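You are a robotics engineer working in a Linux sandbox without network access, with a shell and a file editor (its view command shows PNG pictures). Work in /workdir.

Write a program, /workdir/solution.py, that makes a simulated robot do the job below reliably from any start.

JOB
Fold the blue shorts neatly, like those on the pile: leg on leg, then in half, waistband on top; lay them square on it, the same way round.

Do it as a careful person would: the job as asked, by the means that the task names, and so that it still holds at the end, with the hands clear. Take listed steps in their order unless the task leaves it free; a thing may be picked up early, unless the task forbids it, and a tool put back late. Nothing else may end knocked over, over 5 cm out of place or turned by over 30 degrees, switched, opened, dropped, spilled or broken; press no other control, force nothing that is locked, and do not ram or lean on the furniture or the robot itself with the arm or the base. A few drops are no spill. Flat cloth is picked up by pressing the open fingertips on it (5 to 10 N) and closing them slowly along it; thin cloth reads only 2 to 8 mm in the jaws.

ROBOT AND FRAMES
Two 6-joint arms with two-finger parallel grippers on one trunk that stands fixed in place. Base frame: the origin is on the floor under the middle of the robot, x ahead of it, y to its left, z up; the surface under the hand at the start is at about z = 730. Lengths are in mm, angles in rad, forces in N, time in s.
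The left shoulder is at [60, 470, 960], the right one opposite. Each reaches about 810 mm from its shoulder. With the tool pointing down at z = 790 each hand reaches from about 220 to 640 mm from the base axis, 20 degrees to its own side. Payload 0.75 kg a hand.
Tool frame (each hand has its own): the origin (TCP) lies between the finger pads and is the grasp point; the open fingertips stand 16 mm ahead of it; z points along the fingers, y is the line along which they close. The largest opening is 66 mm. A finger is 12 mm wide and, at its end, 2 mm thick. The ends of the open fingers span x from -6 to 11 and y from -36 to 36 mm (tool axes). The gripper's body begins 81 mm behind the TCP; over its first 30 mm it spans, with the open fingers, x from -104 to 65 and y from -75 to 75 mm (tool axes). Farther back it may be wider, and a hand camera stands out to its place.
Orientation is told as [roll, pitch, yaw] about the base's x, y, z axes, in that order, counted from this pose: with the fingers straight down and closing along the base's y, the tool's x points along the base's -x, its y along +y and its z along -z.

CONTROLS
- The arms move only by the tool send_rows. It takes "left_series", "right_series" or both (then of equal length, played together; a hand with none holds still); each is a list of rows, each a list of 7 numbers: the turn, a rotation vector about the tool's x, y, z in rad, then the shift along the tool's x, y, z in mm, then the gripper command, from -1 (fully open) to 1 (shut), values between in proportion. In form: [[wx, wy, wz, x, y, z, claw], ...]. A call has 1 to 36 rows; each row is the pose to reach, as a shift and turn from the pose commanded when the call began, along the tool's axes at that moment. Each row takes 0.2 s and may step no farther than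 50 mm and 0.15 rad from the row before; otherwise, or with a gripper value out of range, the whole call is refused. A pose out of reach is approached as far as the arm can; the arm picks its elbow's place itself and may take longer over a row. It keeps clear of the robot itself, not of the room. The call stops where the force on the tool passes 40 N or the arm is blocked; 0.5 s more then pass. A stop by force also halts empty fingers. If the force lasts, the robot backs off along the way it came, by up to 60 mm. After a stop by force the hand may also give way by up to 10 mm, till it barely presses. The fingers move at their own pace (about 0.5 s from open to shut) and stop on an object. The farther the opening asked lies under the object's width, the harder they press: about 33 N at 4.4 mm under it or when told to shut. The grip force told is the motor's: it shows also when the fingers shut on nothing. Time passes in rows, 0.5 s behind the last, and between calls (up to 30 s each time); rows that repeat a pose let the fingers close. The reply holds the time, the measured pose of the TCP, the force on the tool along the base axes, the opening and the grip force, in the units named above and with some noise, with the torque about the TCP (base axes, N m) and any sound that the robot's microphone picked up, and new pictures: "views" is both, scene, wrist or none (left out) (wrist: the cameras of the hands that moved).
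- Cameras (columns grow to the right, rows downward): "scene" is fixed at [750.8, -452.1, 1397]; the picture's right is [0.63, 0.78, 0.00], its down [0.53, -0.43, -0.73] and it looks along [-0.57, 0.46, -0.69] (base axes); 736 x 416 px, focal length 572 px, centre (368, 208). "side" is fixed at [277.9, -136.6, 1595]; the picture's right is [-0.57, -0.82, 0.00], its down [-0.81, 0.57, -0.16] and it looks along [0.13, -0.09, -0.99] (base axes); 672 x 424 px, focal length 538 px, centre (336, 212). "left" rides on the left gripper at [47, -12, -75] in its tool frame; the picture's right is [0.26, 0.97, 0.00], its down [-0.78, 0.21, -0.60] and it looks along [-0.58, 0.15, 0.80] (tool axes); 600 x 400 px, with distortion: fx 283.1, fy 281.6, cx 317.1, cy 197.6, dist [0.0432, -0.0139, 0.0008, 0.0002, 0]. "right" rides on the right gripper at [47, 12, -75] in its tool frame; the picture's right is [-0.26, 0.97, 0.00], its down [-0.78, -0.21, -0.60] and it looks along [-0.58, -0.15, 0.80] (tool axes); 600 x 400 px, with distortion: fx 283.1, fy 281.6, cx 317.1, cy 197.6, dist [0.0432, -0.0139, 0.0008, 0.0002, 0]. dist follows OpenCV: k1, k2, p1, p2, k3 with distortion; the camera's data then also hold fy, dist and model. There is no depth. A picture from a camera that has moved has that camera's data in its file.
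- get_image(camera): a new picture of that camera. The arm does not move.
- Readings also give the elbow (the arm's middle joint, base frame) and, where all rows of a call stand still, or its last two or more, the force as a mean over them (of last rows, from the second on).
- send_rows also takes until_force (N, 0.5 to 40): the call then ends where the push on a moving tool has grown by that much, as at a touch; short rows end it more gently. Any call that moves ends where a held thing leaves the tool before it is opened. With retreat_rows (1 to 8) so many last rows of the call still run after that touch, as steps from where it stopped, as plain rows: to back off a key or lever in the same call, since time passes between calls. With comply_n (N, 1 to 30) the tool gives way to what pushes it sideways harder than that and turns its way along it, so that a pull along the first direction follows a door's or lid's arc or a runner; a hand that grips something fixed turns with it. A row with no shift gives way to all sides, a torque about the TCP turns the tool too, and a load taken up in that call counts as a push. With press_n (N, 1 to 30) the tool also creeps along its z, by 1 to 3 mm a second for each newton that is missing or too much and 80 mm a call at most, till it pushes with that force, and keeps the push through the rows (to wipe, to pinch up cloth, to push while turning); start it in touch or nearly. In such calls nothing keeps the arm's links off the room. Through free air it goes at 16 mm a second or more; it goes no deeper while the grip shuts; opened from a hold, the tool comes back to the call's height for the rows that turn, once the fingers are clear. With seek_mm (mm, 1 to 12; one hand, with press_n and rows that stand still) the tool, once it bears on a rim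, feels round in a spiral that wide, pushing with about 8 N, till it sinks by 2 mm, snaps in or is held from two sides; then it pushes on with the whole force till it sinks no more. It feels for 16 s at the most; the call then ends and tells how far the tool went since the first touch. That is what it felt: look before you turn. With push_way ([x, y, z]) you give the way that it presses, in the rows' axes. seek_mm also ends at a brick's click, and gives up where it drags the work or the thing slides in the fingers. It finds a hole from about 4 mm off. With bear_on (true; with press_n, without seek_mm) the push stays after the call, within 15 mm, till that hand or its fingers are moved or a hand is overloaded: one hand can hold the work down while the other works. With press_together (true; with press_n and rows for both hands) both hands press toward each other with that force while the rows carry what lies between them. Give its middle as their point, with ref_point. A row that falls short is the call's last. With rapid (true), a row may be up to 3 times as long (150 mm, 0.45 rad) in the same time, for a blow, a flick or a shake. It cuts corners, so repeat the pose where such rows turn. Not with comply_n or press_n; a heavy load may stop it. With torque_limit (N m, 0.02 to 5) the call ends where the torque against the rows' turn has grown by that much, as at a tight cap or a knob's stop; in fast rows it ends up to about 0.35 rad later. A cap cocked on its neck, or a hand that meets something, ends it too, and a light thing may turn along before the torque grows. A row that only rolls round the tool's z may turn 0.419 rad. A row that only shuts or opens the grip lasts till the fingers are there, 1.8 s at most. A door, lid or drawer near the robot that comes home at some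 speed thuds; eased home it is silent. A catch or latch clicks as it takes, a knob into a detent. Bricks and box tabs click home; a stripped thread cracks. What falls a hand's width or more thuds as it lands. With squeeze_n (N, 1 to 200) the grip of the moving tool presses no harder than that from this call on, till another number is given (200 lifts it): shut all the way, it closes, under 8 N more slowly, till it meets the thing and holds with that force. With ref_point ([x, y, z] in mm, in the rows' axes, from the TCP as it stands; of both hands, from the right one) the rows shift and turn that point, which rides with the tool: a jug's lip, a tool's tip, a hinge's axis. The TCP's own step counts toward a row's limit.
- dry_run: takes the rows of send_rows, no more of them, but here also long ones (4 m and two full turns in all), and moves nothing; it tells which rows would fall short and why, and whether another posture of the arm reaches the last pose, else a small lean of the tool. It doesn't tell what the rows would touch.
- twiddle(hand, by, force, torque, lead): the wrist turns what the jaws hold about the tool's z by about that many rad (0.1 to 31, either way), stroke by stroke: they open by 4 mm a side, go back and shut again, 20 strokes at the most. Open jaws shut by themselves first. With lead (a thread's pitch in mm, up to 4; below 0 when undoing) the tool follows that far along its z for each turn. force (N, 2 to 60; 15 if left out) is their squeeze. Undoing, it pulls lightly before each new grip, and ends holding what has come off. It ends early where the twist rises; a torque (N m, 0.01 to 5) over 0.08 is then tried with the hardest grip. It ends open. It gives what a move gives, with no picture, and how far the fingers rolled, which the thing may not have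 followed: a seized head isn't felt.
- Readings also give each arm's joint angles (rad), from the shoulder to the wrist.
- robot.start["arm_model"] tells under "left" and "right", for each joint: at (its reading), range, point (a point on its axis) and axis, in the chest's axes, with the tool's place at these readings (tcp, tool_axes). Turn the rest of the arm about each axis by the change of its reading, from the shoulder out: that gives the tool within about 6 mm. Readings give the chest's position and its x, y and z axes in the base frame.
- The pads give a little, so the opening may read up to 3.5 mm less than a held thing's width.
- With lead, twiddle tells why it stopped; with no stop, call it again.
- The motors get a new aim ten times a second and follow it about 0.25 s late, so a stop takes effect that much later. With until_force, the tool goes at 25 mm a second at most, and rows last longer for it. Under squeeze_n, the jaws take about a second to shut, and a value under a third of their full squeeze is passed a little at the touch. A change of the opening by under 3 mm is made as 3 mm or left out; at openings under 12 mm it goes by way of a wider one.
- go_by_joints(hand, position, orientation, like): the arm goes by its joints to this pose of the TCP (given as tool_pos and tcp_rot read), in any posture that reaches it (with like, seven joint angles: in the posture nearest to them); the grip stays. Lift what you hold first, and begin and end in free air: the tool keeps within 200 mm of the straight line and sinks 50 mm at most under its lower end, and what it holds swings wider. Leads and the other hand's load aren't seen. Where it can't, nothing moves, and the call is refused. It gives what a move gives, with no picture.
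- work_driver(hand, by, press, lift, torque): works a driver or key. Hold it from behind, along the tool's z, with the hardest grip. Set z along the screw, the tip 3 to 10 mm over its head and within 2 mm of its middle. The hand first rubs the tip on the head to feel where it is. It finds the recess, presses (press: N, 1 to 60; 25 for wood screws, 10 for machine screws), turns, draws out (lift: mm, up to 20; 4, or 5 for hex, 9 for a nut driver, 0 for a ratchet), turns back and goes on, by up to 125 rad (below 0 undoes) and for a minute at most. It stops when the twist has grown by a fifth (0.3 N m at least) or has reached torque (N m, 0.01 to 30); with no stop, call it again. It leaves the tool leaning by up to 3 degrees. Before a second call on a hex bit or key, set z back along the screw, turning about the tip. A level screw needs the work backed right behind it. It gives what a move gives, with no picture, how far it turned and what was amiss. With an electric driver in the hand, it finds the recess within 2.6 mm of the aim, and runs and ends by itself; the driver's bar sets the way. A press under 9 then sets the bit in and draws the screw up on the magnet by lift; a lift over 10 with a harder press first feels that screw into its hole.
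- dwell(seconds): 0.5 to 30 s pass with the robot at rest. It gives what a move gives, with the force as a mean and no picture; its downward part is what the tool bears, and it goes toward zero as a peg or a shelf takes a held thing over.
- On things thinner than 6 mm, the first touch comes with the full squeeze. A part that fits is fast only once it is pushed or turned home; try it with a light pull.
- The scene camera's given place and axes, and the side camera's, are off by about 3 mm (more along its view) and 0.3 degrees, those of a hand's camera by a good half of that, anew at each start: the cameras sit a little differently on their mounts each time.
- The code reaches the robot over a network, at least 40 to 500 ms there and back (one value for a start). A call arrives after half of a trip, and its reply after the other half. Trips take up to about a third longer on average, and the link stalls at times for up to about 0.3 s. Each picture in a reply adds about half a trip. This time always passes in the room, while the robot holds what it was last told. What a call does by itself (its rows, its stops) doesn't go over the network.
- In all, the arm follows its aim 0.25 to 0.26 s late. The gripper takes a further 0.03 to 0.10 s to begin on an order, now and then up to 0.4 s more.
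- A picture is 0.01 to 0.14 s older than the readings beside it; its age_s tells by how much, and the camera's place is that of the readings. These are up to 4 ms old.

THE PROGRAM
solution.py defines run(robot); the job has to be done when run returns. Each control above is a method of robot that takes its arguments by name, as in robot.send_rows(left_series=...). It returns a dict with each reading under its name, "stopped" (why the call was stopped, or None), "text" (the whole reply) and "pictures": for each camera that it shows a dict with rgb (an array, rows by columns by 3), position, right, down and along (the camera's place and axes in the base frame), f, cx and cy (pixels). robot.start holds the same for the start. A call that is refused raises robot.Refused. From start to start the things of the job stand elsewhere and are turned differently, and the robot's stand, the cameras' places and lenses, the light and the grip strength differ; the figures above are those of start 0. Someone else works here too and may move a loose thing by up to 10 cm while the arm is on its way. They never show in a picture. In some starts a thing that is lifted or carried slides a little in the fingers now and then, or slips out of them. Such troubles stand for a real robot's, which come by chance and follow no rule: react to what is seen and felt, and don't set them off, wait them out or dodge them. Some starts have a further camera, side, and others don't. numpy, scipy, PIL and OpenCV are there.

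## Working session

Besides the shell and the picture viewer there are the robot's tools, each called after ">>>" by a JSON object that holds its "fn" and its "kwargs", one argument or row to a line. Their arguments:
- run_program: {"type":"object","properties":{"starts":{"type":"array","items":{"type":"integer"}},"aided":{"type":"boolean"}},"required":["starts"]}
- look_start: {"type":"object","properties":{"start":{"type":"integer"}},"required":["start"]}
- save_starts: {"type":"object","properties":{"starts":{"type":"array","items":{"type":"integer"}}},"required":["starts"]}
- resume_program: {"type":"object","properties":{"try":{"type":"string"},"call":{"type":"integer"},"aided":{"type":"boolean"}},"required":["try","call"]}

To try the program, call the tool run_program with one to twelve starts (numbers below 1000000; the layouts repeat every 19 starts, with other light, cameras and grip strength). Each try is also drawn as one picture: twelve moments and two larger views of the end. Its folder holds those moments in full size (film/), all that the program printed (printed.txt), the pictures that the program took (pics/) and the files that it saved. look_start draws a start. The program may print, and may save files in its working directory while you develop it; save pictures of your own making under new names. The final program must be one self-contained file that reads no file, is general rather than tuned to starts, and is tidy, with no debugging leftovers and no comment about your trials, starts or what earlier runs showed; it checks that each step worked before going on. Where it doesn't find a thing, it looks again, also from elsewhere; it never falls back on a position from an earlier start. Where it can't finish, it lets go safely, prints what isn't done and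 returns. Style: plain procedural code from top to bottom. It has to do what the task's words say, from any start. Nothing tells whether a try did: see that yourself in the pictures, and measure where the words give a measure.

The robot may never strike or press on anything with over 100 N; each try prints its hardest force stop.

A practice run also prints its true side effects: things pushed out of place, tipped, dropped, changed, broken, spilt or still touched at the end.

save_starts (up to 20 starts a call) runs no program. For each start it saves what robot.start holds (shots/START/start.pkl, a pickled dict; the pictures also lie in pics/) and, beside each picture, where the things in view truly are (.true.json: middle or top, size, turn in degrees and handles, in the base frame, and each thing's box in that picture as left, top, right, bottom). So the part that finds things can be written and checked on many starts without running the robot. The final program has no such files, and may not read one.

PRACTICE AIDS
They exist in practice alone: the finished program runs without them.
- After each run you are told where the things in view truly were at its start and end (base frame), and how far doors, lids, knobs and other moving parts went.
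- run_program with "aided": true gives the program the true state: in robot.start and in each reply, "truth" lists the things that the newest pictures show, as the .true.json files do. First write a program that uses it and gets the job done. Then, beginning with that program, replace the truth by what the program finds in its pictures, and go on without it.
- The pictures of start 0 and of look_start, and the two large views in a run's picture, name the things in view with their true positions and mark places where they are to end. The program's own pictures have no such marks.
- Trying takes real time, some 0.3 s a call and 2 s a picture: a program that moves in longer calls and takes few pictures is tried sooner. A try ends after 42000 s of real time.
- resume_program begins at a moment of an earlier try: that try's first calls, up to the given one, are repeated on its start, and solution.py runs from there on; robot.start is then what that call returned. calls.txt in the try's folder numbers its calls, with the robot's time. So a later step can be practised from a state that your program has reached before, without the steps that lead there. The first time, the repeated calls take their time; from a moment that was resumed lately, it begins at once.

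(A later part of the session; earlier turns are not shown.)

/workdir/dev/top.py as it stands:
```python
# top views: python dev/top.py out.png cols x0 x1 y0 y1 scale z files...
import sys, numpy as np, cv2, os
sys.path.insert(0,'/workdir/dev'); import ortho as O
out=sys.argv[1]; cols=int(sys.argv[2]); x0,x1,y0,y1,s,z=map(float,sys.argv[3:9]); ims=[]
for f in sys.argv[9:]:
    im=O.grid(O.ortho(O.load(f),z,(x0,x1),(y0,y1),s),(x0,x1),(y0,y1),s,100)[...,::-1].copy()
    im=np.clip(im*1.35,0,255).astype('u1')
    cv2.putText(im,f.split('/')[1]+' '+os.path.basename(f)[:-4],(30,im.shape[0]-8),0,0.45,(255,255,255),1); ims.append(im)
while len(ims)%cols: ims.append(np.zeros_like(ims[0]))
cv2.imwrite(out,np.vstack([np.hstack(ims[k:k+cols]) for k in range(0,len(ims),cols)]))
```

```bash
cd /workdir; cat runs/035_start206/log.txt | cut -c1-330 | sed -n '/KEEP halved/,$p'
```

```text
KEEP halved after call 37
[38] hover<slide<turn_back t=83.1 real=1410 | l [451 102 759] d=[1 6 1] tilt=0 roll=-0.3 Fz=2.7 w=49.7/0 | r [ 551 -205  756] d=[ 3 -8 -2] tilt=2 roll=1.6 Fz=2.5 w=50.6/0
mismatch blue 0.012 slide
[39] settle<slide<turn_back t=85.0 real=1416 | l [452  95 759] d=[ 1 -1  1] tilt=0 roll=-0.3 Fz=2.3 w=49.7/0 | r [ 550 -197  760] d=[2 0 2] tilt=0 roll=-0.1 Fz=3.0 w=50.6/0
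[40] touch<slide<turn_back t=87.4 real=1482 | l [452  94 734] d=[ 1 -1 -7] tilt=1 roll=-0.4 Fz=10.0 w=49.9/1 | r [ 551 -197  731] d=[  4   0 -10] tilt=1 roll=-0.4 Fz=9.4 w=48.0/1
      T blue shorts [[699, -277, 754], [699, -284, 732], [565, 170, 734], [559, 188, 751]] neck [374 173 743] top 758.0
[41] slide<turn_back t=92.3 real=1772 | l [626 210 736] d=[ 2 -4  0] tilt=14 roll=0.0 Fz=10.9 w=49.7/0 | r [333 120 735] d=[15 -1  2] tilt=21 roll=0.9 Fz=13.3 w=48.0/2
      T blue shorts [[249, -31, 753], [243, -34, 732], [700, 100, 733], [716, 103, 751]] neck [693 292 739] top 759.0
[42] release<slide<turn_back t=94.4 real=1861 | l [615 217 786] d=[ -8   2 -25] tilt=11 roll=0.3 Fz=-3.8 w=49.7/0 | r [319 107 775] d=[  1 -14 -32] tilt=17 roll=1.1 Fz=-3.6 w=50.9/0
      T blue shorts [[246, -37, 752], [238, -36, 732], [698, 100, 733], [711, 105, 754]] neck [694 291 739] top 759.0
[43] shoot<look<locate<turn_back t=97.0 real=1871 | l [ 382  373 1016] d=[ 2  3 -4] tilt=4 roll=1.8 Fz=0.9 w=63.6/0 | r [ 377  -81 1003] d=[ -3  -1 -17] tilt=8 roll=0.4 Fz=-3.6 w=65.8/0
mismatch blue 0.013 locate
SEEN locate blue [231.9 275.9   1.2] corners [[7.0, -313.0], [-1.0, -312.0], [462.0, -186.0], [475.0, -181.0]]
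SEEN BACK [231.9 275.9   1.2] corners [[7.0, -313.0], [-1.0, -312.0], [462.0, -186.0], [475.0, -181.0]]
KEEP back after call 45
[46] shoot<look<locate<locate_top t=101.6 real=1888 | r [ 292 -690 1081] d=[-6  7  1] tilt=3 roll=1.4 Fz=-4.4 w=65.8/0
mismatch red 0.0 locate
PILE red [ 427.8 -656.3] 2.1
STEER from [ 427.8 -656.3] 2.1 home [ 405. -222.] 4.1 plan [ 416.2 -398.2] 12.1 [ 409.3 -225.8] 5.1
[49] push_along<push_pile<fetch_pil t=106.2 real=1903 | r [ 418 -844  750] d=[0 0 7] tilt=18 roll=-1.4 Fz=2.7 w=65.8/0
[50] push_along<push_pile<fetch_pil t=109.9 real=1922 | r [ 430 -552  737] d=[-6 -1 -4] tilt=18 roll=1.1 Fz=-3.5 w=65.8/0
      T folded red  [420.0, -395.0, 754.0] 13.0
      T folded grey [414.0, -396.0, 738.0] 11.0
[51] push_along<push_pile<fetch_pil t=111.5 real=1929 | r [ 437 -590  892] d=[-4  5 -9] tilt=19 roll=1.2 Fz=-3.4 w=65.8/0
STROKE side -1 from [ 427.8 -656.3] 2.1 to [ 416.2 -398.2] 12.1
[52] shoot<look<locate<locate_top<p t=115.1 real=1940 | r [ 285 -434 1078] d=[-5  4 -2] tilt=1 roll=0.6 Fz=-3.1 w=65.8/0
mismatch red 0.0 locate
PILE red [ 417.6 -392.4] 12.4
STEER from [ 417.6 -392.4] 12.4 home [ 405. -222.] 4.1 plan [ 406.9 -290.5] 10.8 [ 405.4 -222.2] 4.3
[55] push_along<push_pile<fetch_pil t=120.1 real=1959 | r [ 446 -578  753] d=[ 4  1 10] tilt=18 roll=-0.6 Fz=4.0 w=65.8/0
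[56] settle<push_along<push_pile<fe t=121.8 real=1964 | r [ 443 -581  747] d=[ 1 -2  4] tilt=17 roll=-0.2 Fz=2.8 w=65.8/0
[57] push_along<push_pile<fetch_pil t=125.0 real=1981 | r [ 398 -380  731] d=[ -6  -4 -10] tilt=17 roll=2.2 Fz=-3.6 w=65.8/0
      T folded grey [398.0, -231.0, 738.0] 4.0
      T folded red  [405.0, -224.0, 754.0] 5.0
[58] push_along<push_pile<fetch_pil t=126.6 real=1988 | r [ 392 -417  886] d=[-11   4 -15] tilt=18 roll=2.7 Fz=-4.4 w=65.8/0
STROKE side -1 from [ 417.6 -392.4] 12.4 to [ 405.4 -222.2] 4.3
[59] shoot<look<locate<locate_top<p t=130.0 real=1999 | r [ 280 -262 1076] d=[-10   0  -4] tilt=1 roll=-1.2 Fz=-4.1 w=65.8/0
mismatch red 0.0 locate
PILE red [ 404.1 -220.4] 4.5
PUSHED from [ 282.9 -503.1    2.1] goal [255.  -73.8   4.1] got [253.  -73.5   4.5]
KEEP fetched after call 61
[62] hover<pinch<lift_fold_line<lay t=133.9 real=2038 | l [457 271 757] d=[-2  5 -1] tilt=5 roll=-4.5 Fz=2.0 w=47.8/0 | r [467   1 749] d=[ -2 -12  -9] tilt=33 roll=5.6 Fz=3.7 w=45.8/0
offset left [  0.3 -10.8]
offset right None
PRINT A pinch was cut short: the edge to be pinched isn't under the right hand
[63] release<lift_fold_line<lay_on_ t=136.4 real=2124 | l [453 316 828] d=[ -6  15 -15] tilt=5 roll=-3.9 Fz=-3.5 w=50.6/0 | r [464 -37 809] d=[ -5 -15 -34] tilt=32 roll=3.9 Fz=-3.7 w=48.7/0
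      T blue shorts [[250, -44, 753], [238, -36, 732], [698, 100, 733], [706, 93, 749]] neck [694 286 744] top 758.0
      T folded red  [404.0, -232.0, 754.0] 4.0
      T folded grey [398.0, -232.0, 738.0] 4.0
[64] shoot<look<locate<lift_fold_li t=138.8 real=2131 | l [ 378  383 1012] d=[-2 13 -8] tilt=3 roll=1.6 Fz=-4.3 w=65.8/0 | r [374 -81 996] d=[ -6  -1 -24] tilt=7 roll=0.5 Fz=-4.2 w=65.8/0
mismatch blue 0.012 locate
SEEN locate blue [231.1 277.6   1.4] corners [[11.0, -322.0], [-1.0, -314.0], [462.0, -189.0], [470.0, -196.0]]
[67] hover<pinch<lift_fold_line<lay t=142.5 real=2144 | l [456 281 759] d=[-3 15  1] tilt=4 roll=-3.8 Fz=2.9 w=53.8/0 | r [469   7 751] d=[  1 -11  -7] tilt=39 roll=5.3 Fz=4.2 w=55.7/0
offset left [  2.1 -12.5]
offset right [-0.4 -3.1]
[68] settle<pinch<lift_fold_line<la t=144.4 real=2152 | l [459 262 758] d=[0 8 0] tilt=4 roll=-4.3 Fz=1.7 w=53.8/0 | r [469  13 755] d=[ 0 -2 -3] tilt=40 roll=4.1 Fz=3.8 w=55.7/0
[69] settle<pinch<lift_fold_line<la t=146.0 real=2158 | l [462 251 761] d=[ 3 -2  3] tilt=5 roll=-4.6 Fz=2.7 w=53.8/0
[70] settle<pinch<lift_fold_line<la t=147.6 real=2162 | l [461 253 758] d=[ 1 -1  0] tilt=4 roll=-4.3 Fz=3.5 w=53.8/0
[71] touch<pinch<lift_fold_line<lay t=149.5 real=2202 | l [461 252 733] d=[ 1 -2 -7] tilt=4 roll=-4.5 Fz=16.8 w=54.0/0 | r [473  19 736] d=[4 3 9] tilt=41 roll=4.4 Fz=5.5 w=53.0/0
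      T blue shorts [[250, -43, 754], [238, -36, 732], [698, 100, 733], [706, 93, 749]] neck [694 286 744] top 756.0
[72] shut<pinch<lift_fold_line<lay_ t=151.4 real=2270 | l [465 230 734] d=[ 5  1 -6] tilt=5 roll=-4.6 Fz=11.8 w=6.7/10 | r [478  40 737] d=[10  1 10] tilt=41 roll=5.2 Fz=12.4 w=8.9/25
      T blue shorts [[260, -41, 754], [240, -33, 733], [698, 100, 733], [706, 94, 749]] neck [692 288 743] top 761.0
[73] lift_fold_line<lay_on_pile t=153.2 real=2332 | l [456 233 765] d=[ -9   3 -20] tilt=2 roll=1.3 Fz=-4.3 w=4.8/5 | r [476  45 790] d=[-2  4  5] tilt=18 roll=13.2 Fz=0.9 w=8.6/25
      T blue shorts [[283, -43, 751], [239, -33, 733], [698, 104, 734], [706, 101, 752]] neck [684 293 741] top 811.0
[74] lift_fold_line<lay_on_pile t=154.9 real=2384 | l [459 229 847] d=[ -6  -1 -23] tilt=2 roll=1.5 Fz=-5.4 w=4.8/5 | r [473  43 845] d=[ -5   2 -25] tilt=17 roll=12.8 Fz=-4.4 w=8.6/25
      T blue shorts [[312, -36, 741], [243, -10, 734], [683, 120, 734], [686, 116, 751]] neck [643 304 740] top 874.0
TIPS {'left': array([232.6, -53.4]), 'right': array([ 240.8, -243.1])} [4.8, 8.6]
KEEP held after call 74
mismatch red 0.0 lay_on_pile
[75] lay_on_pile t=156.8 real=2475 | l [ 464  227 1014] d=[ -1  -3 -23] tilt=2 roll=1.7 Fz=-4.9 w=4.6/4 | r [ 476   52 1011] d=[ -1  11 -26] tilt=32 roll=23.5 Fz=1.3 w=8.6/25
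      T blue shorts [[421, -12, 828], [331, 148, 732], [503, 231, 731], [551, 108, 788]] neck [541 295 820] top 1041.0
[76] lead<lay_on_pile t=160.3 real=2574 | l [ 537 -102 1004] d=[-13  -7 -10] tilt=58 roll=-39.1 Fz=-3.3 w=4.8/4 | r [ 561 -284 1025] d=[-8  9 11] tilt=5 roll=-0.0 Fz=-2.1 w=8.6/26
      T blue shorts [[562, -355, 857], [419, -10, 732], [561, -142, 731], [626, -231, 792]] neck [574 -40 793] top 1047.0
[77] lead<lay_on_pile t=161.7 real=2616 | l [541 -96 939] d=[2 0 2] tilt=50 roll=-35.7 Fz=-2.8 w=4.6/4 | r [ 560 -289  943] d=[2 4 6] tilt=1 roll=-0.1 Fz=-0.6 w=8.6/25
      T blue shorts [[563, -361, 776], [419, -10, 732], [558, -146, 732], [644, -219, 736]] neck [621 -24 743] top 966.0
[78] lead<lay_on_pile t=164.6 real=2707 | l [ 326 -108  812] d=[11  5  2] tilt=15 roll=-14.1 Fz=0.7 w=4.3/4 | r [ 337 -311  808] d=[ 3  0 -2] tilt=1 roll=-0.8 Fz=1.3 w=8.6/25
      T blue shorts [[480, -357, 763], [420, -6, 732], [545, -149, 731], [568, -249, 773]] neck [546 -57 777] top 840.0
[79] lead<lay_on_pile t=165.8 real=2760 | l [ 301 -114  779] d=[4 1 1] tilt=13 roll=-12.0 Fz=3.3 w=4.6/4 | r [ 319 -313  780] d=[ 3 -1  2] tilt=1 roll=-0.2 Fz=3.6 w=8.6/25
      T blue shorts [[473, -360, 764], [420, -6, 732], [561, -140, 732], [553, -243, 779]] neck [523 -52 788] top 810.0
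[80] lead<lay_on_pile t=167.0 real=2801 | l [ 298 -115  778] d=[1 0 0] tilt=12 roll=-11.8 Fz=2.2 w=4.6/4 | r [ 316 -312  778] d=[0 1 0] tilt=0 roll=-0.1 Fz=3.0 w=8.6/25
      T blue shorts [[471, -361, 764], [419, -6, 732], [558, -139, 732], [551, -243, 780]] neck [519 -52 788] top 809.0
[81] release<lay_on_pile t=169.2 real=2874 | l [284 -63 836] d=[-10   2 -27] tilt=10 roll=-9.7 Fz=-3.4 w=55.7/0 | r [ 308 -364  853] d=[-12  -2 -10] tilt=2 roll=0.2 Fz=-5.2 w=55.4/0
      T blue shorts [[466, -359, 769], [419, -6, 732], [554, -143, 731], [540, -242, 779]] neck [523 -52 784] top 809.0
KEEP laid after call 81
[82] shoot<look<measure<spread_to_w t=172.5 real=2885 | l [ 397   52 1025] d=[ -7  -6 -20] tilt=10 roll=4.7 Fz=-3.6 w=64.8/0 | r [ 287 -269 1076] d=[-7  2 -4] tilt=15 roll=-9.9 Fz=-5.2 w=64.6/0
[83] shoot<look<measure<spread_to_w t=174.2 real=2891 | r [ 405 -270 1077] d=[-9  1 -3] tilt=1 roll=0.2 Fz=-3.2 w=64.6/0
BENEATH [ 1.1 -6.6  0. ]
OVER [('near', -2), ('far', 4), ('left', 38), ('right', -23)]
SEEN PACKET [254.2 -80.1   4.5] corners [[189.0, -295.0], [170.0, 61.0], [294.0, -86.0], [272.0, -184.0]]
NECK [[270.   7.]]
KEEP measured after call 85
PRINT The shorts don't lie neatly folded on the pile: their left edge is 38 mm off the pile's
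[86] let_go t=176.9 real=2901 | l [ 339  325 1036] d=[-1 -5 -4] tilt=2 roll=0.9 Fz=2.3 w=64.8/0 | r [ 335 -326 1032] d=[-5  4 -8] tilt=2 roll=1.2 Fz=3.1 w=64.6/0
[87] return_pile t=177.7 real=2903 | l [ 338  327 1035] d=[-2 -3 -5] tilt=2 roll=0.9 Fz=1.5 w=64.8/0
[88] shoot<look<locate<locate_top<r t=179.6 real=2908 | r [ 284 -264 1068] d=[ -6   3 -12] tilt=3 roll=-0.9 Fz=-4.6 w=64.6/0
mismatch blue 0.017 locate
PILE blue [ 406.7 -204.1] 2.6
STEER from [ 405.3 -227.1] 4.5 home [ 427.8 -656.3] 2.1 plan [ 422.7 -484.3] 6.3 [ 427.7 -656.2] 1.6
[91] push_along<push_pile<return_pi t=184.4 real=2938 | r [390 -39 745] d=[ 1 -4  2] tilt=13 roll=-0.0 Fz=2.8 w=64.6/0
      T blue shorts [[466, -359, 769], [419, -6, 732], [555, -144, 732], [540, -242, 779]] neck [525 -51 781] top 807.0
[92] settle<push_along<push_pile<re t=186.0 real=2978 | r [388 -34 743] d=[-1  2  0] tilt=13 roll=-0.1 Fz=1.6 w=64.6/0
      T blue shorts [[466, -359, 769], [419, -6, 732], [556, -144, 731], [540, -242, 779]] neck [525 -51 782] top 807.0
[93] push_along<push_pile<return_pi t=189.6 real=3098 | r [ 395 -322  735] d=[-7  5 -6] tilt=28 roll=-2.2 Fz=3.9 w=64.6/1
      T blue shorts [[464, -629, 769], [431, -277, 731], [569, -417, 732], [545, -517, 778]] neck [ 537 -323  782] top 809.0
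      T folded grey [403.0, -500.0, 738.0] 1.0
      T folded red  [409.0, -499.0, 754.0] 1.0
[94] push_along<push_pile<return_pi t=191.3 real=3128 | r [ 390 -286  881] d=[ -9  -4 -20] tilt=29 roll=0.1 Fz=-3.7 w=64.6/0
      T blue shorts [[464, -629, 769], [431, -276, 732], [569, -417, 732], [545, -517, 778]] neck [ 538 -324  782] top 808.0
STROKE side 1 from [ 405.3 -227.1] 4.5 to [ 422.7 -484.3] 6.3
[95] shoot<look<locate<locate_top<p t=194.9 real=3136 | r [ 286 -515 1068] d=[ -7   9 -12] tilt=2 roll=2.2 Fz=-4.0 w=64.6/0
mismatch blue 0.024 locate
PILE blue [ 411.5 -474.2] -1.5
STEER from [ 408.5 -497. ] 0.5 home [ 427.8 -656.3] 2.1 plan [ 415.7 -591.8] 9.6 [ 420. -655.] 2.7
[98] push_along<push_pile<return_pi t=199.7 real=3168 | r [ 402 -303  742] d=[-3  2 -1] tilt=27 roll=-2.5 Fz=2.4 w=64.6/0
      T blue shorts [[464, -629, 769], [431, -276, 732], [569, -417, 732], [544, -517, 778]] neck [ 538 -324  782] top 808.0
[99] settle<push_along<push_pile<re t=201.3 real=3212 | r [ 404 -303  744] d=[-1  1  1] tilt=27 roll=0.3 Fz=1.7 w=64.6/0
[100] push_along<push_pile<return_pi t=204.6 real=3285 | r [ 402 -494  740] d=[-8  3 -1] tilt=27 roll=0.2 Fz=2.6 w=64.6/0
      T blue shorts [[445, -800, 769], [435, -449, 731], [567, -596, 732], [534, -695, 777]] neck [ 540 -500  781] top 810.0
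      T folded grey [393.0, -667.0, 738.0] -3.0
      T folded red  [400.0, -666.0, 754.0] -3.0
[101] push_along<push_pile<return_pi t=206.2 real=3327 | r [ 399 -453  886] d=[-10  -1 -15] tilt=27 roll=2.5 Fz=-4.4 w=64.6/0
      T blue shorts [[445, -800, 769], [436, -449, 732], [567, -596, 732], [534, -694, 778]] neck [ 541 -500  781] top 808.0
STROKE side 1 from [ 408.5 -497. ] 0.5 to [ 420. -655.] 2.7
[102] shoot<look<locate<locate_top<p t=209.7 real=3340 | r [ 284 -688 1075] d=[-6  7 -5] tilt=2 roll=1.8 Fz=-3.9 w=64.6/0
mismatch blue 0.037 locate
PILE blue [ 404.  -644.2] -5.2
PUSHED from [254.2 -80.1   4.5] goal [ 282.9 -503.1    2.1] got [ 269.7 -500.7   -3.2]
```

```bash
cd /workdir; cat runs/035_start190/log.txt | cut -c1-400 | sed -n '/KEEP back/,$p'
```

```text
KEEP back after call 49
[50] shoot<look<locate<locate_top t=118.7 real=2170 | r [ 353 -660 1087] d=[-9 -5  7] tilt=3 roll=-0.1 Fz=-4.9 w=66.1/0
mismatch red 0.0 locate
PILE red [ 492.3 -612.5] 4.1
STEER from [ 492.3 -612.5] 4.1 home [ 403.9 -216.2] 3.7 plan [ 451.  -382.1] 23.4 [ 416.1 -229.1] 14.9
[53] push_along<push_pile<fetch_pil t=124.3 real=2183 | r [ 480 -800  746] d=[-9  1  3] tilt=18 roll=4.5 Fz=2.7 w=66.1/0
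[54] settle<push_along<push_pile<fe t=126.1 real=2187 | r [ 485 -802  736] d=[-4 -1 -7] tilt=18 roll=1.3 Fz=0.4 w=66.1/0
[55] settle<push_along<push_pile<fe t=127.9 real=2192 | r [ 488 -799  737] d=[-1  1 -6] tilt=17 roll=0.3 Fz=-0.7 w=66.1/0
[56] push_along<push_pile<fetch_pil t=131.7 real=2210 | r [ 499 -533  736] d=[-1 -5 -5] tilt=16 roll=-0.5 Fz=-3.3 w=66.1/0
      T folded red  [452.0, -381.0, 754.0] 25.0
      T folded grey [439.0, -375.0, 738.0] 22.0
[57] push_along<push_pile<fetch_pil t=133.5 real=2217 | r [ 515 -571  889] d=[  2   0 -12] tilt=17 roll=0.3 Fz=-2.9 w=66.1/0
STROKE side -1 from [ 492.3 -612.5] 4.1 to [ 451.  -382.1] 23.4
[58] shoot<look<locate<locate_top<p t=137.6 real=2227 | r [ 332 -426 1086] d=[11 -4  6] tilt=3 roll=-1.5 Fz=-3.8 w=66.1/0
mismatch red 0.0 locate
PILE red [ 452.2 -380.2] 24.6
STEER from [ 452.2 -380.2] 24.6 home [ 403.9 -216.2] 3.7 plan [ 419.2 -283.1] 23.4 [ 404.5 -216.4] 14.1
[61] push_along<push_pile<fetch_pil t=143.6 real=2241 | r [ 519 -559  755] d=[ 4 -1 12] tilt=15 roll=-1.8 Fz=2.4 w=66.1/0
[62] settle<push_along<push_pile<fe t=145.5 real=2246 | r [ 517 -560  746] d=[ 3 -2  3] tilt=17 roll=-0.1 Fz=1.8 w=66.1/0
[63] push_along<push_pile<fetch_pil t=148.9 real=2260 | r [ 427 -372  731] d=[ -3  -4 -10] tilt=18 roll=0.9 Fz=-4.4 w=66.1/0
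      T folded grey [395.0, -215.0, 738.0] 13.0
      T folded red  [401.0, -216.0, 754.0] 16.0
[64] push_along<push_pile<fetch_pil t=150.8 real=2266 | r [ 435 -414  888] d=[  0  -1 -13] tilt=17 roll=1.0 Fz=-4.2 w=66.1/0
      T folded red  [401.0, -215.0, 754.0] 16.0
STROKE side -1 from [ 452.2 -380.2] 24.6 to [ 404.5 -216.4] 14.1
[65] shoot<look<locate<locate_top<p t=154.6 real=2276 | r [ 298 -256 1082] d=[8 0 2] tilt=3 roll=1.1 Fz=-5.3 w=66.1/0
mismatch red 0.0 locate
PILE red [ 402.  -213.5] 15.2
PUSHED from [ 342.2 -464.4    4.1] goal [255.  -66.9   3.7] got [226.2 -97.1  15.2]
KEEP fetched after call 67
[68] hover<pinch<lift_fold_line<lay t=159.7 real=2297 | l [457 273 759] d=[-2  1  1] tilt=4 roll=-4.4 Fz=2.6 w=45.9/0 | r [465  27 760] d=[-1  9  2] tilt=42 roll=7.8 Fz=3.5 w=45.1/0
offset left [ -4.2 -14. ]
offset right [-5.2  8.6]
[69] settle<pinch<lift_fold_line<la t=161.9 real=2305 | l [460 259 760] d=[1 0 2] tilt=5 roll=-5.1 Fz=2.9 w=45.9/0 | r [466  26 759] d=[ 0 -1  1] tilt=40 roll=4.5 Fz=3.6 w=45.1/0
[70] touch<pinch<lift_fold_line<lay t=164.0 real=2352 | l [460 258 734] d=[ 1  0 -5] tilt=5 roll=-5.1 Fz=17.0 w=46.2/1 | r [469  32 736] d=[4 5 9] tilt=41 roll=5.1 Fz=6.0 w=44.8/0
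      T blue shorts [[228, -29, 748], [231, -31, 732], [701, 95, 734], [705, 95, 750]] neck [700 285 742] top 756.0
[71] shut<pinch<lift_fold_line<lay_ t=165.8 real=2456 | l [466 238 734] d=[ 6  0 -5] tilt=6 roll=-5.6 Fz=10.8 w=8.7/20 | r [478  49 738] d=[13  1 11] tilt=42 roll=5.9 Fz=11.6 w=3.9/10
      T blue shorts [[245, -29, 748], [248, -31, 732], [698, 93, 734], [702, 94, 749]] neck [700 285 741] top 759.0
[72] lift_fold_line<lay_on_pile t=167.8 real=2528 | l [459 239 766] d=[ -6   2 -19] tilt=2 roll=0.7 Fz=-5.0 w=8.4/19 | r [480  39 762] d=[  2 -10 -23] tilt=20 roll=13.9 Fz=-2.2 w=3.6/9
      T blue shorts [[251, -34, 747], [249, -33, 732], [698, 97, 734], [702, 98, 750]] neck [694 289 740] top 792.0
[73] lift_fold_line<lay_on_pile t=169.0 real=2568 | l [467 235 745] d=[ 1 -2  3] tilt=0 roll=-0.4 Fz=2.5 w=8.4/19 | r [486  46 747] d=[ 8 -3  5] tilt=24 roll=16.9 Fz=2.6 w=3.6/9
      T blue shorts [[257, -35, 747], [254, -33, 732], [699, 97, 733], [703, 98, 749]] neck [695 289 739] top 770.0
[74] release<lift_fold_line<lay_on_ t=171.5 real=2645 | l [458 281 808] d=[ -7  -1 -19] tilt=2 roll=0.4 Fz=-4.0 w=50.4/0 | r [481   4 798] d=[  2 -10 -29] tilt=21 roll=14.8 Fz=-3.4 w=49.8/0
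      T blue shorts [[251, -30, 746], [249, -32, 732], [698, 97, 734], [701, 100, 751]] neck [704 287 738] top 757.0
      T folded red  [400.0, -218.0, 754.0] 15.0
      T folded grey [395.0, -216.0, 738.0] 13.0
[75] shoot<look<locate<lift_fold_li t=174.1 real=2652 | l [ 377  366 1009] d=[ -3  -4 -11] tilt=5 roll=1.6 Fz=-0.9 w=63.6/0 | r [ 392  -85 1002] d=[ 12  -5 -18] tilt=9 roll=-2.0 Fz=-4.1 w=65.8/0
mismatch blue 0.013 locate
SEEN locate blue [230.8 286.    1.5] corners [[12.0, -316.0], [10.0, -318.0], [462.0, -201.0], [465.0, -198.0]]
[78] hover<pinch<lift_fold_line<lay t=178.6 real=2666 | l [458 276 757] d=[-1  1 -1] tilt=4 roll=-4.2 Fz=1.9 w=53.5/0 | r [472  26 762] d=[ 4 -1  4] tilt=34 roll=7.7 Fz=3.3 w=55.7/0
offset left [-5.6 -9.7]
offset right [11.7 10.9]
[79] settle<pinch<lift_fold_line<la t=180.8 real=2673 | l [460 266 759] d=[1 1 1] tilt=4 roll=-4.2 Fz=3.1 w=53.5/0 | r [470  35 759] d=[ 1 -2  1] tilt=34 roll=7.9 Fz=1.8 w=55.7/0
[80] settle<pinch<lift_fold_line<la t=182.6 real=2679 | r [468  38 758] d=[0 0 0] tilt=34 roll=8.5 Fz=3.0 w=55.7/0
[81] touch<pinch<lift_fold_line<lay t=184.6 real=2718 | l [460 265 734] d=[ 2  0 -6] tilt=4 roll=-4.3 Fz=14.4 w=53.8/1 | r [471  43 737] d=[3 5 8] tilt=35 roll=8.9 Fz=6.6 w=52.9/0
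      T blue shorts [[251, -30, 746], [249, -32, 732], [698, 97, 734], [701, 100, 751]] neck [704 287 739] top 757.0
[82] shut<pinch<lift_fold_line<lay_ t=186.7 real=2803 | l [468 240 735] d=[ 8 -1 -4] tilt=5 roll=-4.9 Fz=13.0 w=10.4/29 | r [477  63 736] d=[9 1 7] tilt=35 roll=9.6 Fz=8.6 w=6.7/15
      T blue shorts [[262, -25, 746], [259, -26, 732], [697, 97, 733], [702, 100, 749]] neck [703 290 740] top 760.0
[83] lift_fold_line<lay_on_pile t=188.6 real=2874 | l [460 242 763] d=[ -8   2 -22] tilt=2 roll=0.7 Fz=-4.8 w=7.6/20 | r [473  54 757] d=[ -4  -9 -28] tilt=22 roll=16.5 Fz=-3.4 w=4.2/30
      T blue shorts [[266, -25, 746], [257, -26, 732], [698, 104, 734], [701, 107, 751]] neck [693 297 740] top 790.0
[84] lift_fold_line<lay_on_pile t=189.9 real=2911 | l [467 238 742] d=[-1 -2  0] tilt=0 roll=-0.3 Fz=6.1 w=7.6/20 | r [478  61 740] d=[ 1 -2 -2] tilt=27 roll=20.0 Fz=4.3 w=4.2/30
      T blue shorts [[269, -26, 746], [259, -26, 732], [698, 104, 733], [703, 108, 750]] neck [693 297 738] top 771.0
[85] release<lift_fold_line<lay_on_ t=192.3 real=2986 | l [460 284 805] d=[ -7  -1 -22] tilt=2 roll=0.5 Fz=-4.5 w=49.6/0 | r [476  22 802] d=[ -1  -6 -25] tilt=25 roll=18.7 Fz=-2.9 w=50.1/0
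      T blue shorts [[263, -21, 746], [253, -22, 732], [697, 105, 734], [701, 109, 751]] neck [706 295 738] top 761.0
[86] shoot<look<locate<lift_fold_li t=194.9 real=2996 | l [ 377  368 1007] d=[ -3  -2 -13] tilt=5 roll=1.3 Fz=-2.0 w=65.5/0 | r [ 389  -81 1007] d=[  9  -1 -13] tilt=9 roll=-1.3 Fz=-4.1 w=64.1/0
mismatch blue 0.015 locate
SEEN locate blue [235.5 300.3   0. ] corners [[27.0, -321.0], [17.0, -322.0], [461.0, -195.0], [465.0, -191.0]]
[89] hover<pinch<lift_fold_line<lay t=199.5 real=3012 | l [462 282 756] d=[-1  0 -2] tilt=4 roll=-4.0 Fz=3.4 w=59.6/0 | r [465  41 766] d=[-2  3  8] tilt=47 roll=10.2 Fz=2.5 w=61.0/0
offset left [ -7.3 -11.8]
offset right [34.7 19.8]
[90] settle<pinch<lift_fold_line<la t=201.7 real=3017 | l [463 271 757] d=[ 0  1 -1] tilt=4 roll=-3.6 Fz=1.7 w=59.6/0 | r [467  55 760] d=[ 1 -2  2] tilt=47 roll=9.3 Fz=3.2 w=61.0/0
[91] touch<pinch<lift_fold_line<lay t=204.2 real=3067 | l [464 270 733] d=[ 1  0 -6] tilt=4 roll=-3.8 Fz=14.9 w=59.9/2 | r [469  61 740] d=[ 3  4 15] tilt=49 roll=9.4 Fz=3.6 w=59.9/0
      T blue shorts [[263, -21, 746], [253, -22, 732], [697, 105, 734], [701, 109, 750]] neck [706 295 738] top 760.0
[92] touch<pinch<lift_fold_line<lay t=206.7 real=3143 | r [470  62 740] d=[ 3  4 15] tilt=48 roll=9.8 Fz=10.8 w=59.4/0
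[93] shut<pinch<lift_fold_line<lay_ t=208.7 real=3199 | l [470 243 735] d=[ 8  0 -5] tilt=4 roll=-4.3 Fz=12.2 w=8.7/24 | r [473  77 738] d=[ 7 -6 13] tilt=48 roll=9.9 Fz=9.1 w=6.7/20
      T blue shorts [[272, -11, 746], [264, -11, 732], [698, 108, 734], [703, 112, 750]] neck [701 302 738] top 767.0
      TEXT right hand out of reach, approached as far as the arm can: row 6 (row 6: joint 2 at its end (1 is at the shoulder); short by 4.0 mm and 0.0 rad)
PRINT A pinch was cut short: a move ended early (out of reach)
PRINT The shorts don't lie neatly folded on the pile: a move ended early (row 1 steps farther than a row can; nothing moved)
PRINT The hands couldn't be taken aside: a move ended early (row 1 steps farther than a row can; nothing moved)
[94] return_pile t=211.8 real=3282 | l [ 340  328 1021] d=[  0  -2 -19] tilt=3 roll=-0.4 Fz=-3.4 w=63.6/0
      T blue shorts [[273, -12, 746], [265, -12, 732], [699, 108, 734], [703, 112, 750]] neck [703 301 738] top 766.0
[95] shoot<look<locate<locate_top<r t=215.5 real=3320 | r [ 299 -260 1061] d=[  9  -7 -19] tilt=4 roll=-4.0 Fz=-4.2 w=65.0/0
      T blue shorts [[258, -12, 745], [250, -12, 732], [699, 108, 734], [704, 112, 749]] neck [703 300 738] top 759.0
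mismatch red 0.0 locate
PILE red [ 399.9 -216.1] 15.1
STEER from [ 399.9 -216.1] 15.1 home [ 492.3 -612.5] 4.1 plan [ 466.4 -451. ] 17.3 [ 490.1 -611.7] 4.0
[98] push_along<push_pile<return_pi t=221.3 real=3333 | r [353 -40 730] d=[  5  -9 -13] tilt=23 roll=-0.6 Fz=2.1 w=65.0/0
[99] settle<push_along<push_pile<re t=223.4 real=3337 | r [345 -32 729] d=[ -3  -1 -14] tilt=21 roll=0.6 Fz=2.3 w=64.7/0
[100] settle<push_along<push_pile<re t=225.4 real=3340 | r [346 -34 730] d=[ -2  -3 -13] tilt=21 roll=0.7 Fz=-4.5 w=65.0/0
[101] settle<push_along<push_pile<re t=227.5 real=3344 | r [349 -30 739] d=[ 1  1 -4] tilt=20 roll=0.1 Fz=-3.3 w=65.0/0
[102] push_along<push_pile<return_pi t=231.3 real=3356 | r [ 418 -292  747] d=[2 9 6] tilt=26 roll=1.2 Fz=-3.5 w=65.0/0
      T folded grey [447.0, -402.0, 738.0] 16.0
      T folded red  [467.0, -448.0, 754.0] 17.0
[103] push_along<push_pile<return_pi t=233.2 real=3360 | r [ 412 -254  904] d=[8 3 3] tilt=27 roll=0.9 Fz=-3.4 w=65.0/0
STROKE side 1 from [ 399.9 -216.1] 15.1 to [ 466.4 -451. ] 17.3
[104] shoot<look<locate<locate_top<p t=237.3 real=3368 | r [ 345 -494 1088] d=[ 8 -3  8] tilt=4 roll=-0.1 Fz=-3.4 w=65.0/0
mismatch red 0.0 locate
PILE red [ 466.9 -446.8] 16.5
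STEER from [ 466.9 -446.8] 16.5 home [ 492.3 -612.5] 4.1 plan [ 486.7 -544.9] 10.4 [ 492.4 -611.3] 4.0
[107] push_along<push_pile<return_pi t=243.1 real=3381 | r [ 420 -253  764] d=[ 9  9 21] tilt=25 roll=-0.7 Fz=1.7 w=65.0/0
[108] settle<push_along<push_pile<re t=245.0 real=3384 | r [ 411 -261  749] d=[1 2 6] tilt=27 roll=-0.2 Fz=2.8 w=65.0/0
[109] push_along<push_pile<return_pi t=248.4 real=3395 | r [ 476 -452  745] d=[-3  2  4] tilt=28 roll=1.1 Fz=2.5 w=65.0/0
      T folded grey [482.0, -519.0, 738.0] 11.0
      T folded red  [497.0, -615.0, 754.0] 3.0
[110] push_along<push_pile<return_pi t=250.2 real=3401 | r [ 475 -416  890] d=[ -3  -7 -11] tilt=30 roll=2.2 Fz=-4.7 w=65.0/0
STROKE side 1 from [ 466.9 -446.8] 16.5 to [ 492.4 -611.3] 4.0
[111] shoot<look<locate<locate_top<p t=253.8 real=3408 | r [ 359 -664 1071] d=[ -3 -13  -9] tilt=5 roll=-1.2 Fz=-3.7 w=65.0/0
mismatch red 0.0 locate
PILE red [ 497.7 -614.7] 3.0
PUSHED from [224.4 -99.3  15.1] goal [ 342.2 -464.4    4.1] got [ 350.6 -463.7    3. ]
```

```bash
cd /workdir; ls runs/035_start203/ runs/035_start203/pics | head -80; cat dev/sheet.py; cat dev/tops.sh
```

```text
runs/035_start203/:
back.pkl
calls.txt
fetched.pkl
film
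film.png
halved.pkl
log.txt
pics
printed.txt
replies.pkl
solution.py
surveyed.pkl
turned.pkl

runs/035_start203/pics:
000_left.json
000_left.png
000_right.json
000_right.png
000_scene.json
000_scene.png
000_side.json
000_side.png
001_left.json
001_left.png
001_right.json
001_right.png
002_left.json
002_left.png
002_right.json
002_right.png
004_left.json
004_left.png
004_right.json
004_right.png
005_left.json
005_left.png
005_right.json
005_right.png
006_scene.json
006_scene.png
007_side.json
007_side.png
008_left.json
008_left.png
008_right.json
008_right.png
015_left.json
015_left.png
015_right.json
015_right.png
016_scene.json
016_scene.png
017_side.json
017_side.png
018_left.json
018_left.png
018_right.json
018_right.png
025_left.json
025_left.png
025_right.json
025_right.png
027_scene.json
027_scene.png
028_side.json
028_side.png
029_left.json
029_left.png
029_right.json
029_right.png
035_left.json
035_left.png
035_right.json
035_right.png
035_scene.json
035_scene.png
036_left.json
036_left.png
import sys, cv2, numpy as np, os
out=sys.argv[1]; cols=int(sys.argv[2]); W=int(sys.argv[3]); ims=[]
for f in sys.argv[4:]:
    im=cv2.imread(f)
    H=int(W*0.64); s=min(W/im.shape[1],H/im.shape[0])
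    im=cv2.resize(im,None,fx=s,fy=s,interpolation=cv2.INTER_AREA if s<1 else cv2.INTER_CUBIC)
    c=np.zeros((H,W,3),'u1'); c[:im.shape[0],:im.shape[1]]=im[:H,:W]
    cv2.putText(c,os.path.basename(f)[:-4],(5,18),0,0.6,(0,255,255),2); ims.append(c)
while len(ims)%cols: ims.append(np.zeros_like(ims[0]))
cv2.imwrite(out,np.vstack([np.hstack(ims[k:k+cols]) for k in range(0,len(ims),cols)]))
#!/bin/bash
# top views of the laid packets of a run: dev/tops.sh 026 starts...
r=$1; shift; fs=""
for k in "$@"; do
f=$(python - <<PY
import sys,glob; sys.path.insert(0,'/workdir/dev'); import replay as R
run='${r}_start$k'
c=[p for n,stage,p,x in R.replies(run) if stage=='laid' and 'side' in x['pictures']]
print(f'runs/{run}/pics/{c[-1]}_side.png' if c else '')
PY
); fs="$fs $f"; done
python dev/top.py pics/t.png 3 180 620 -450 30 0.9 775 $fs
```

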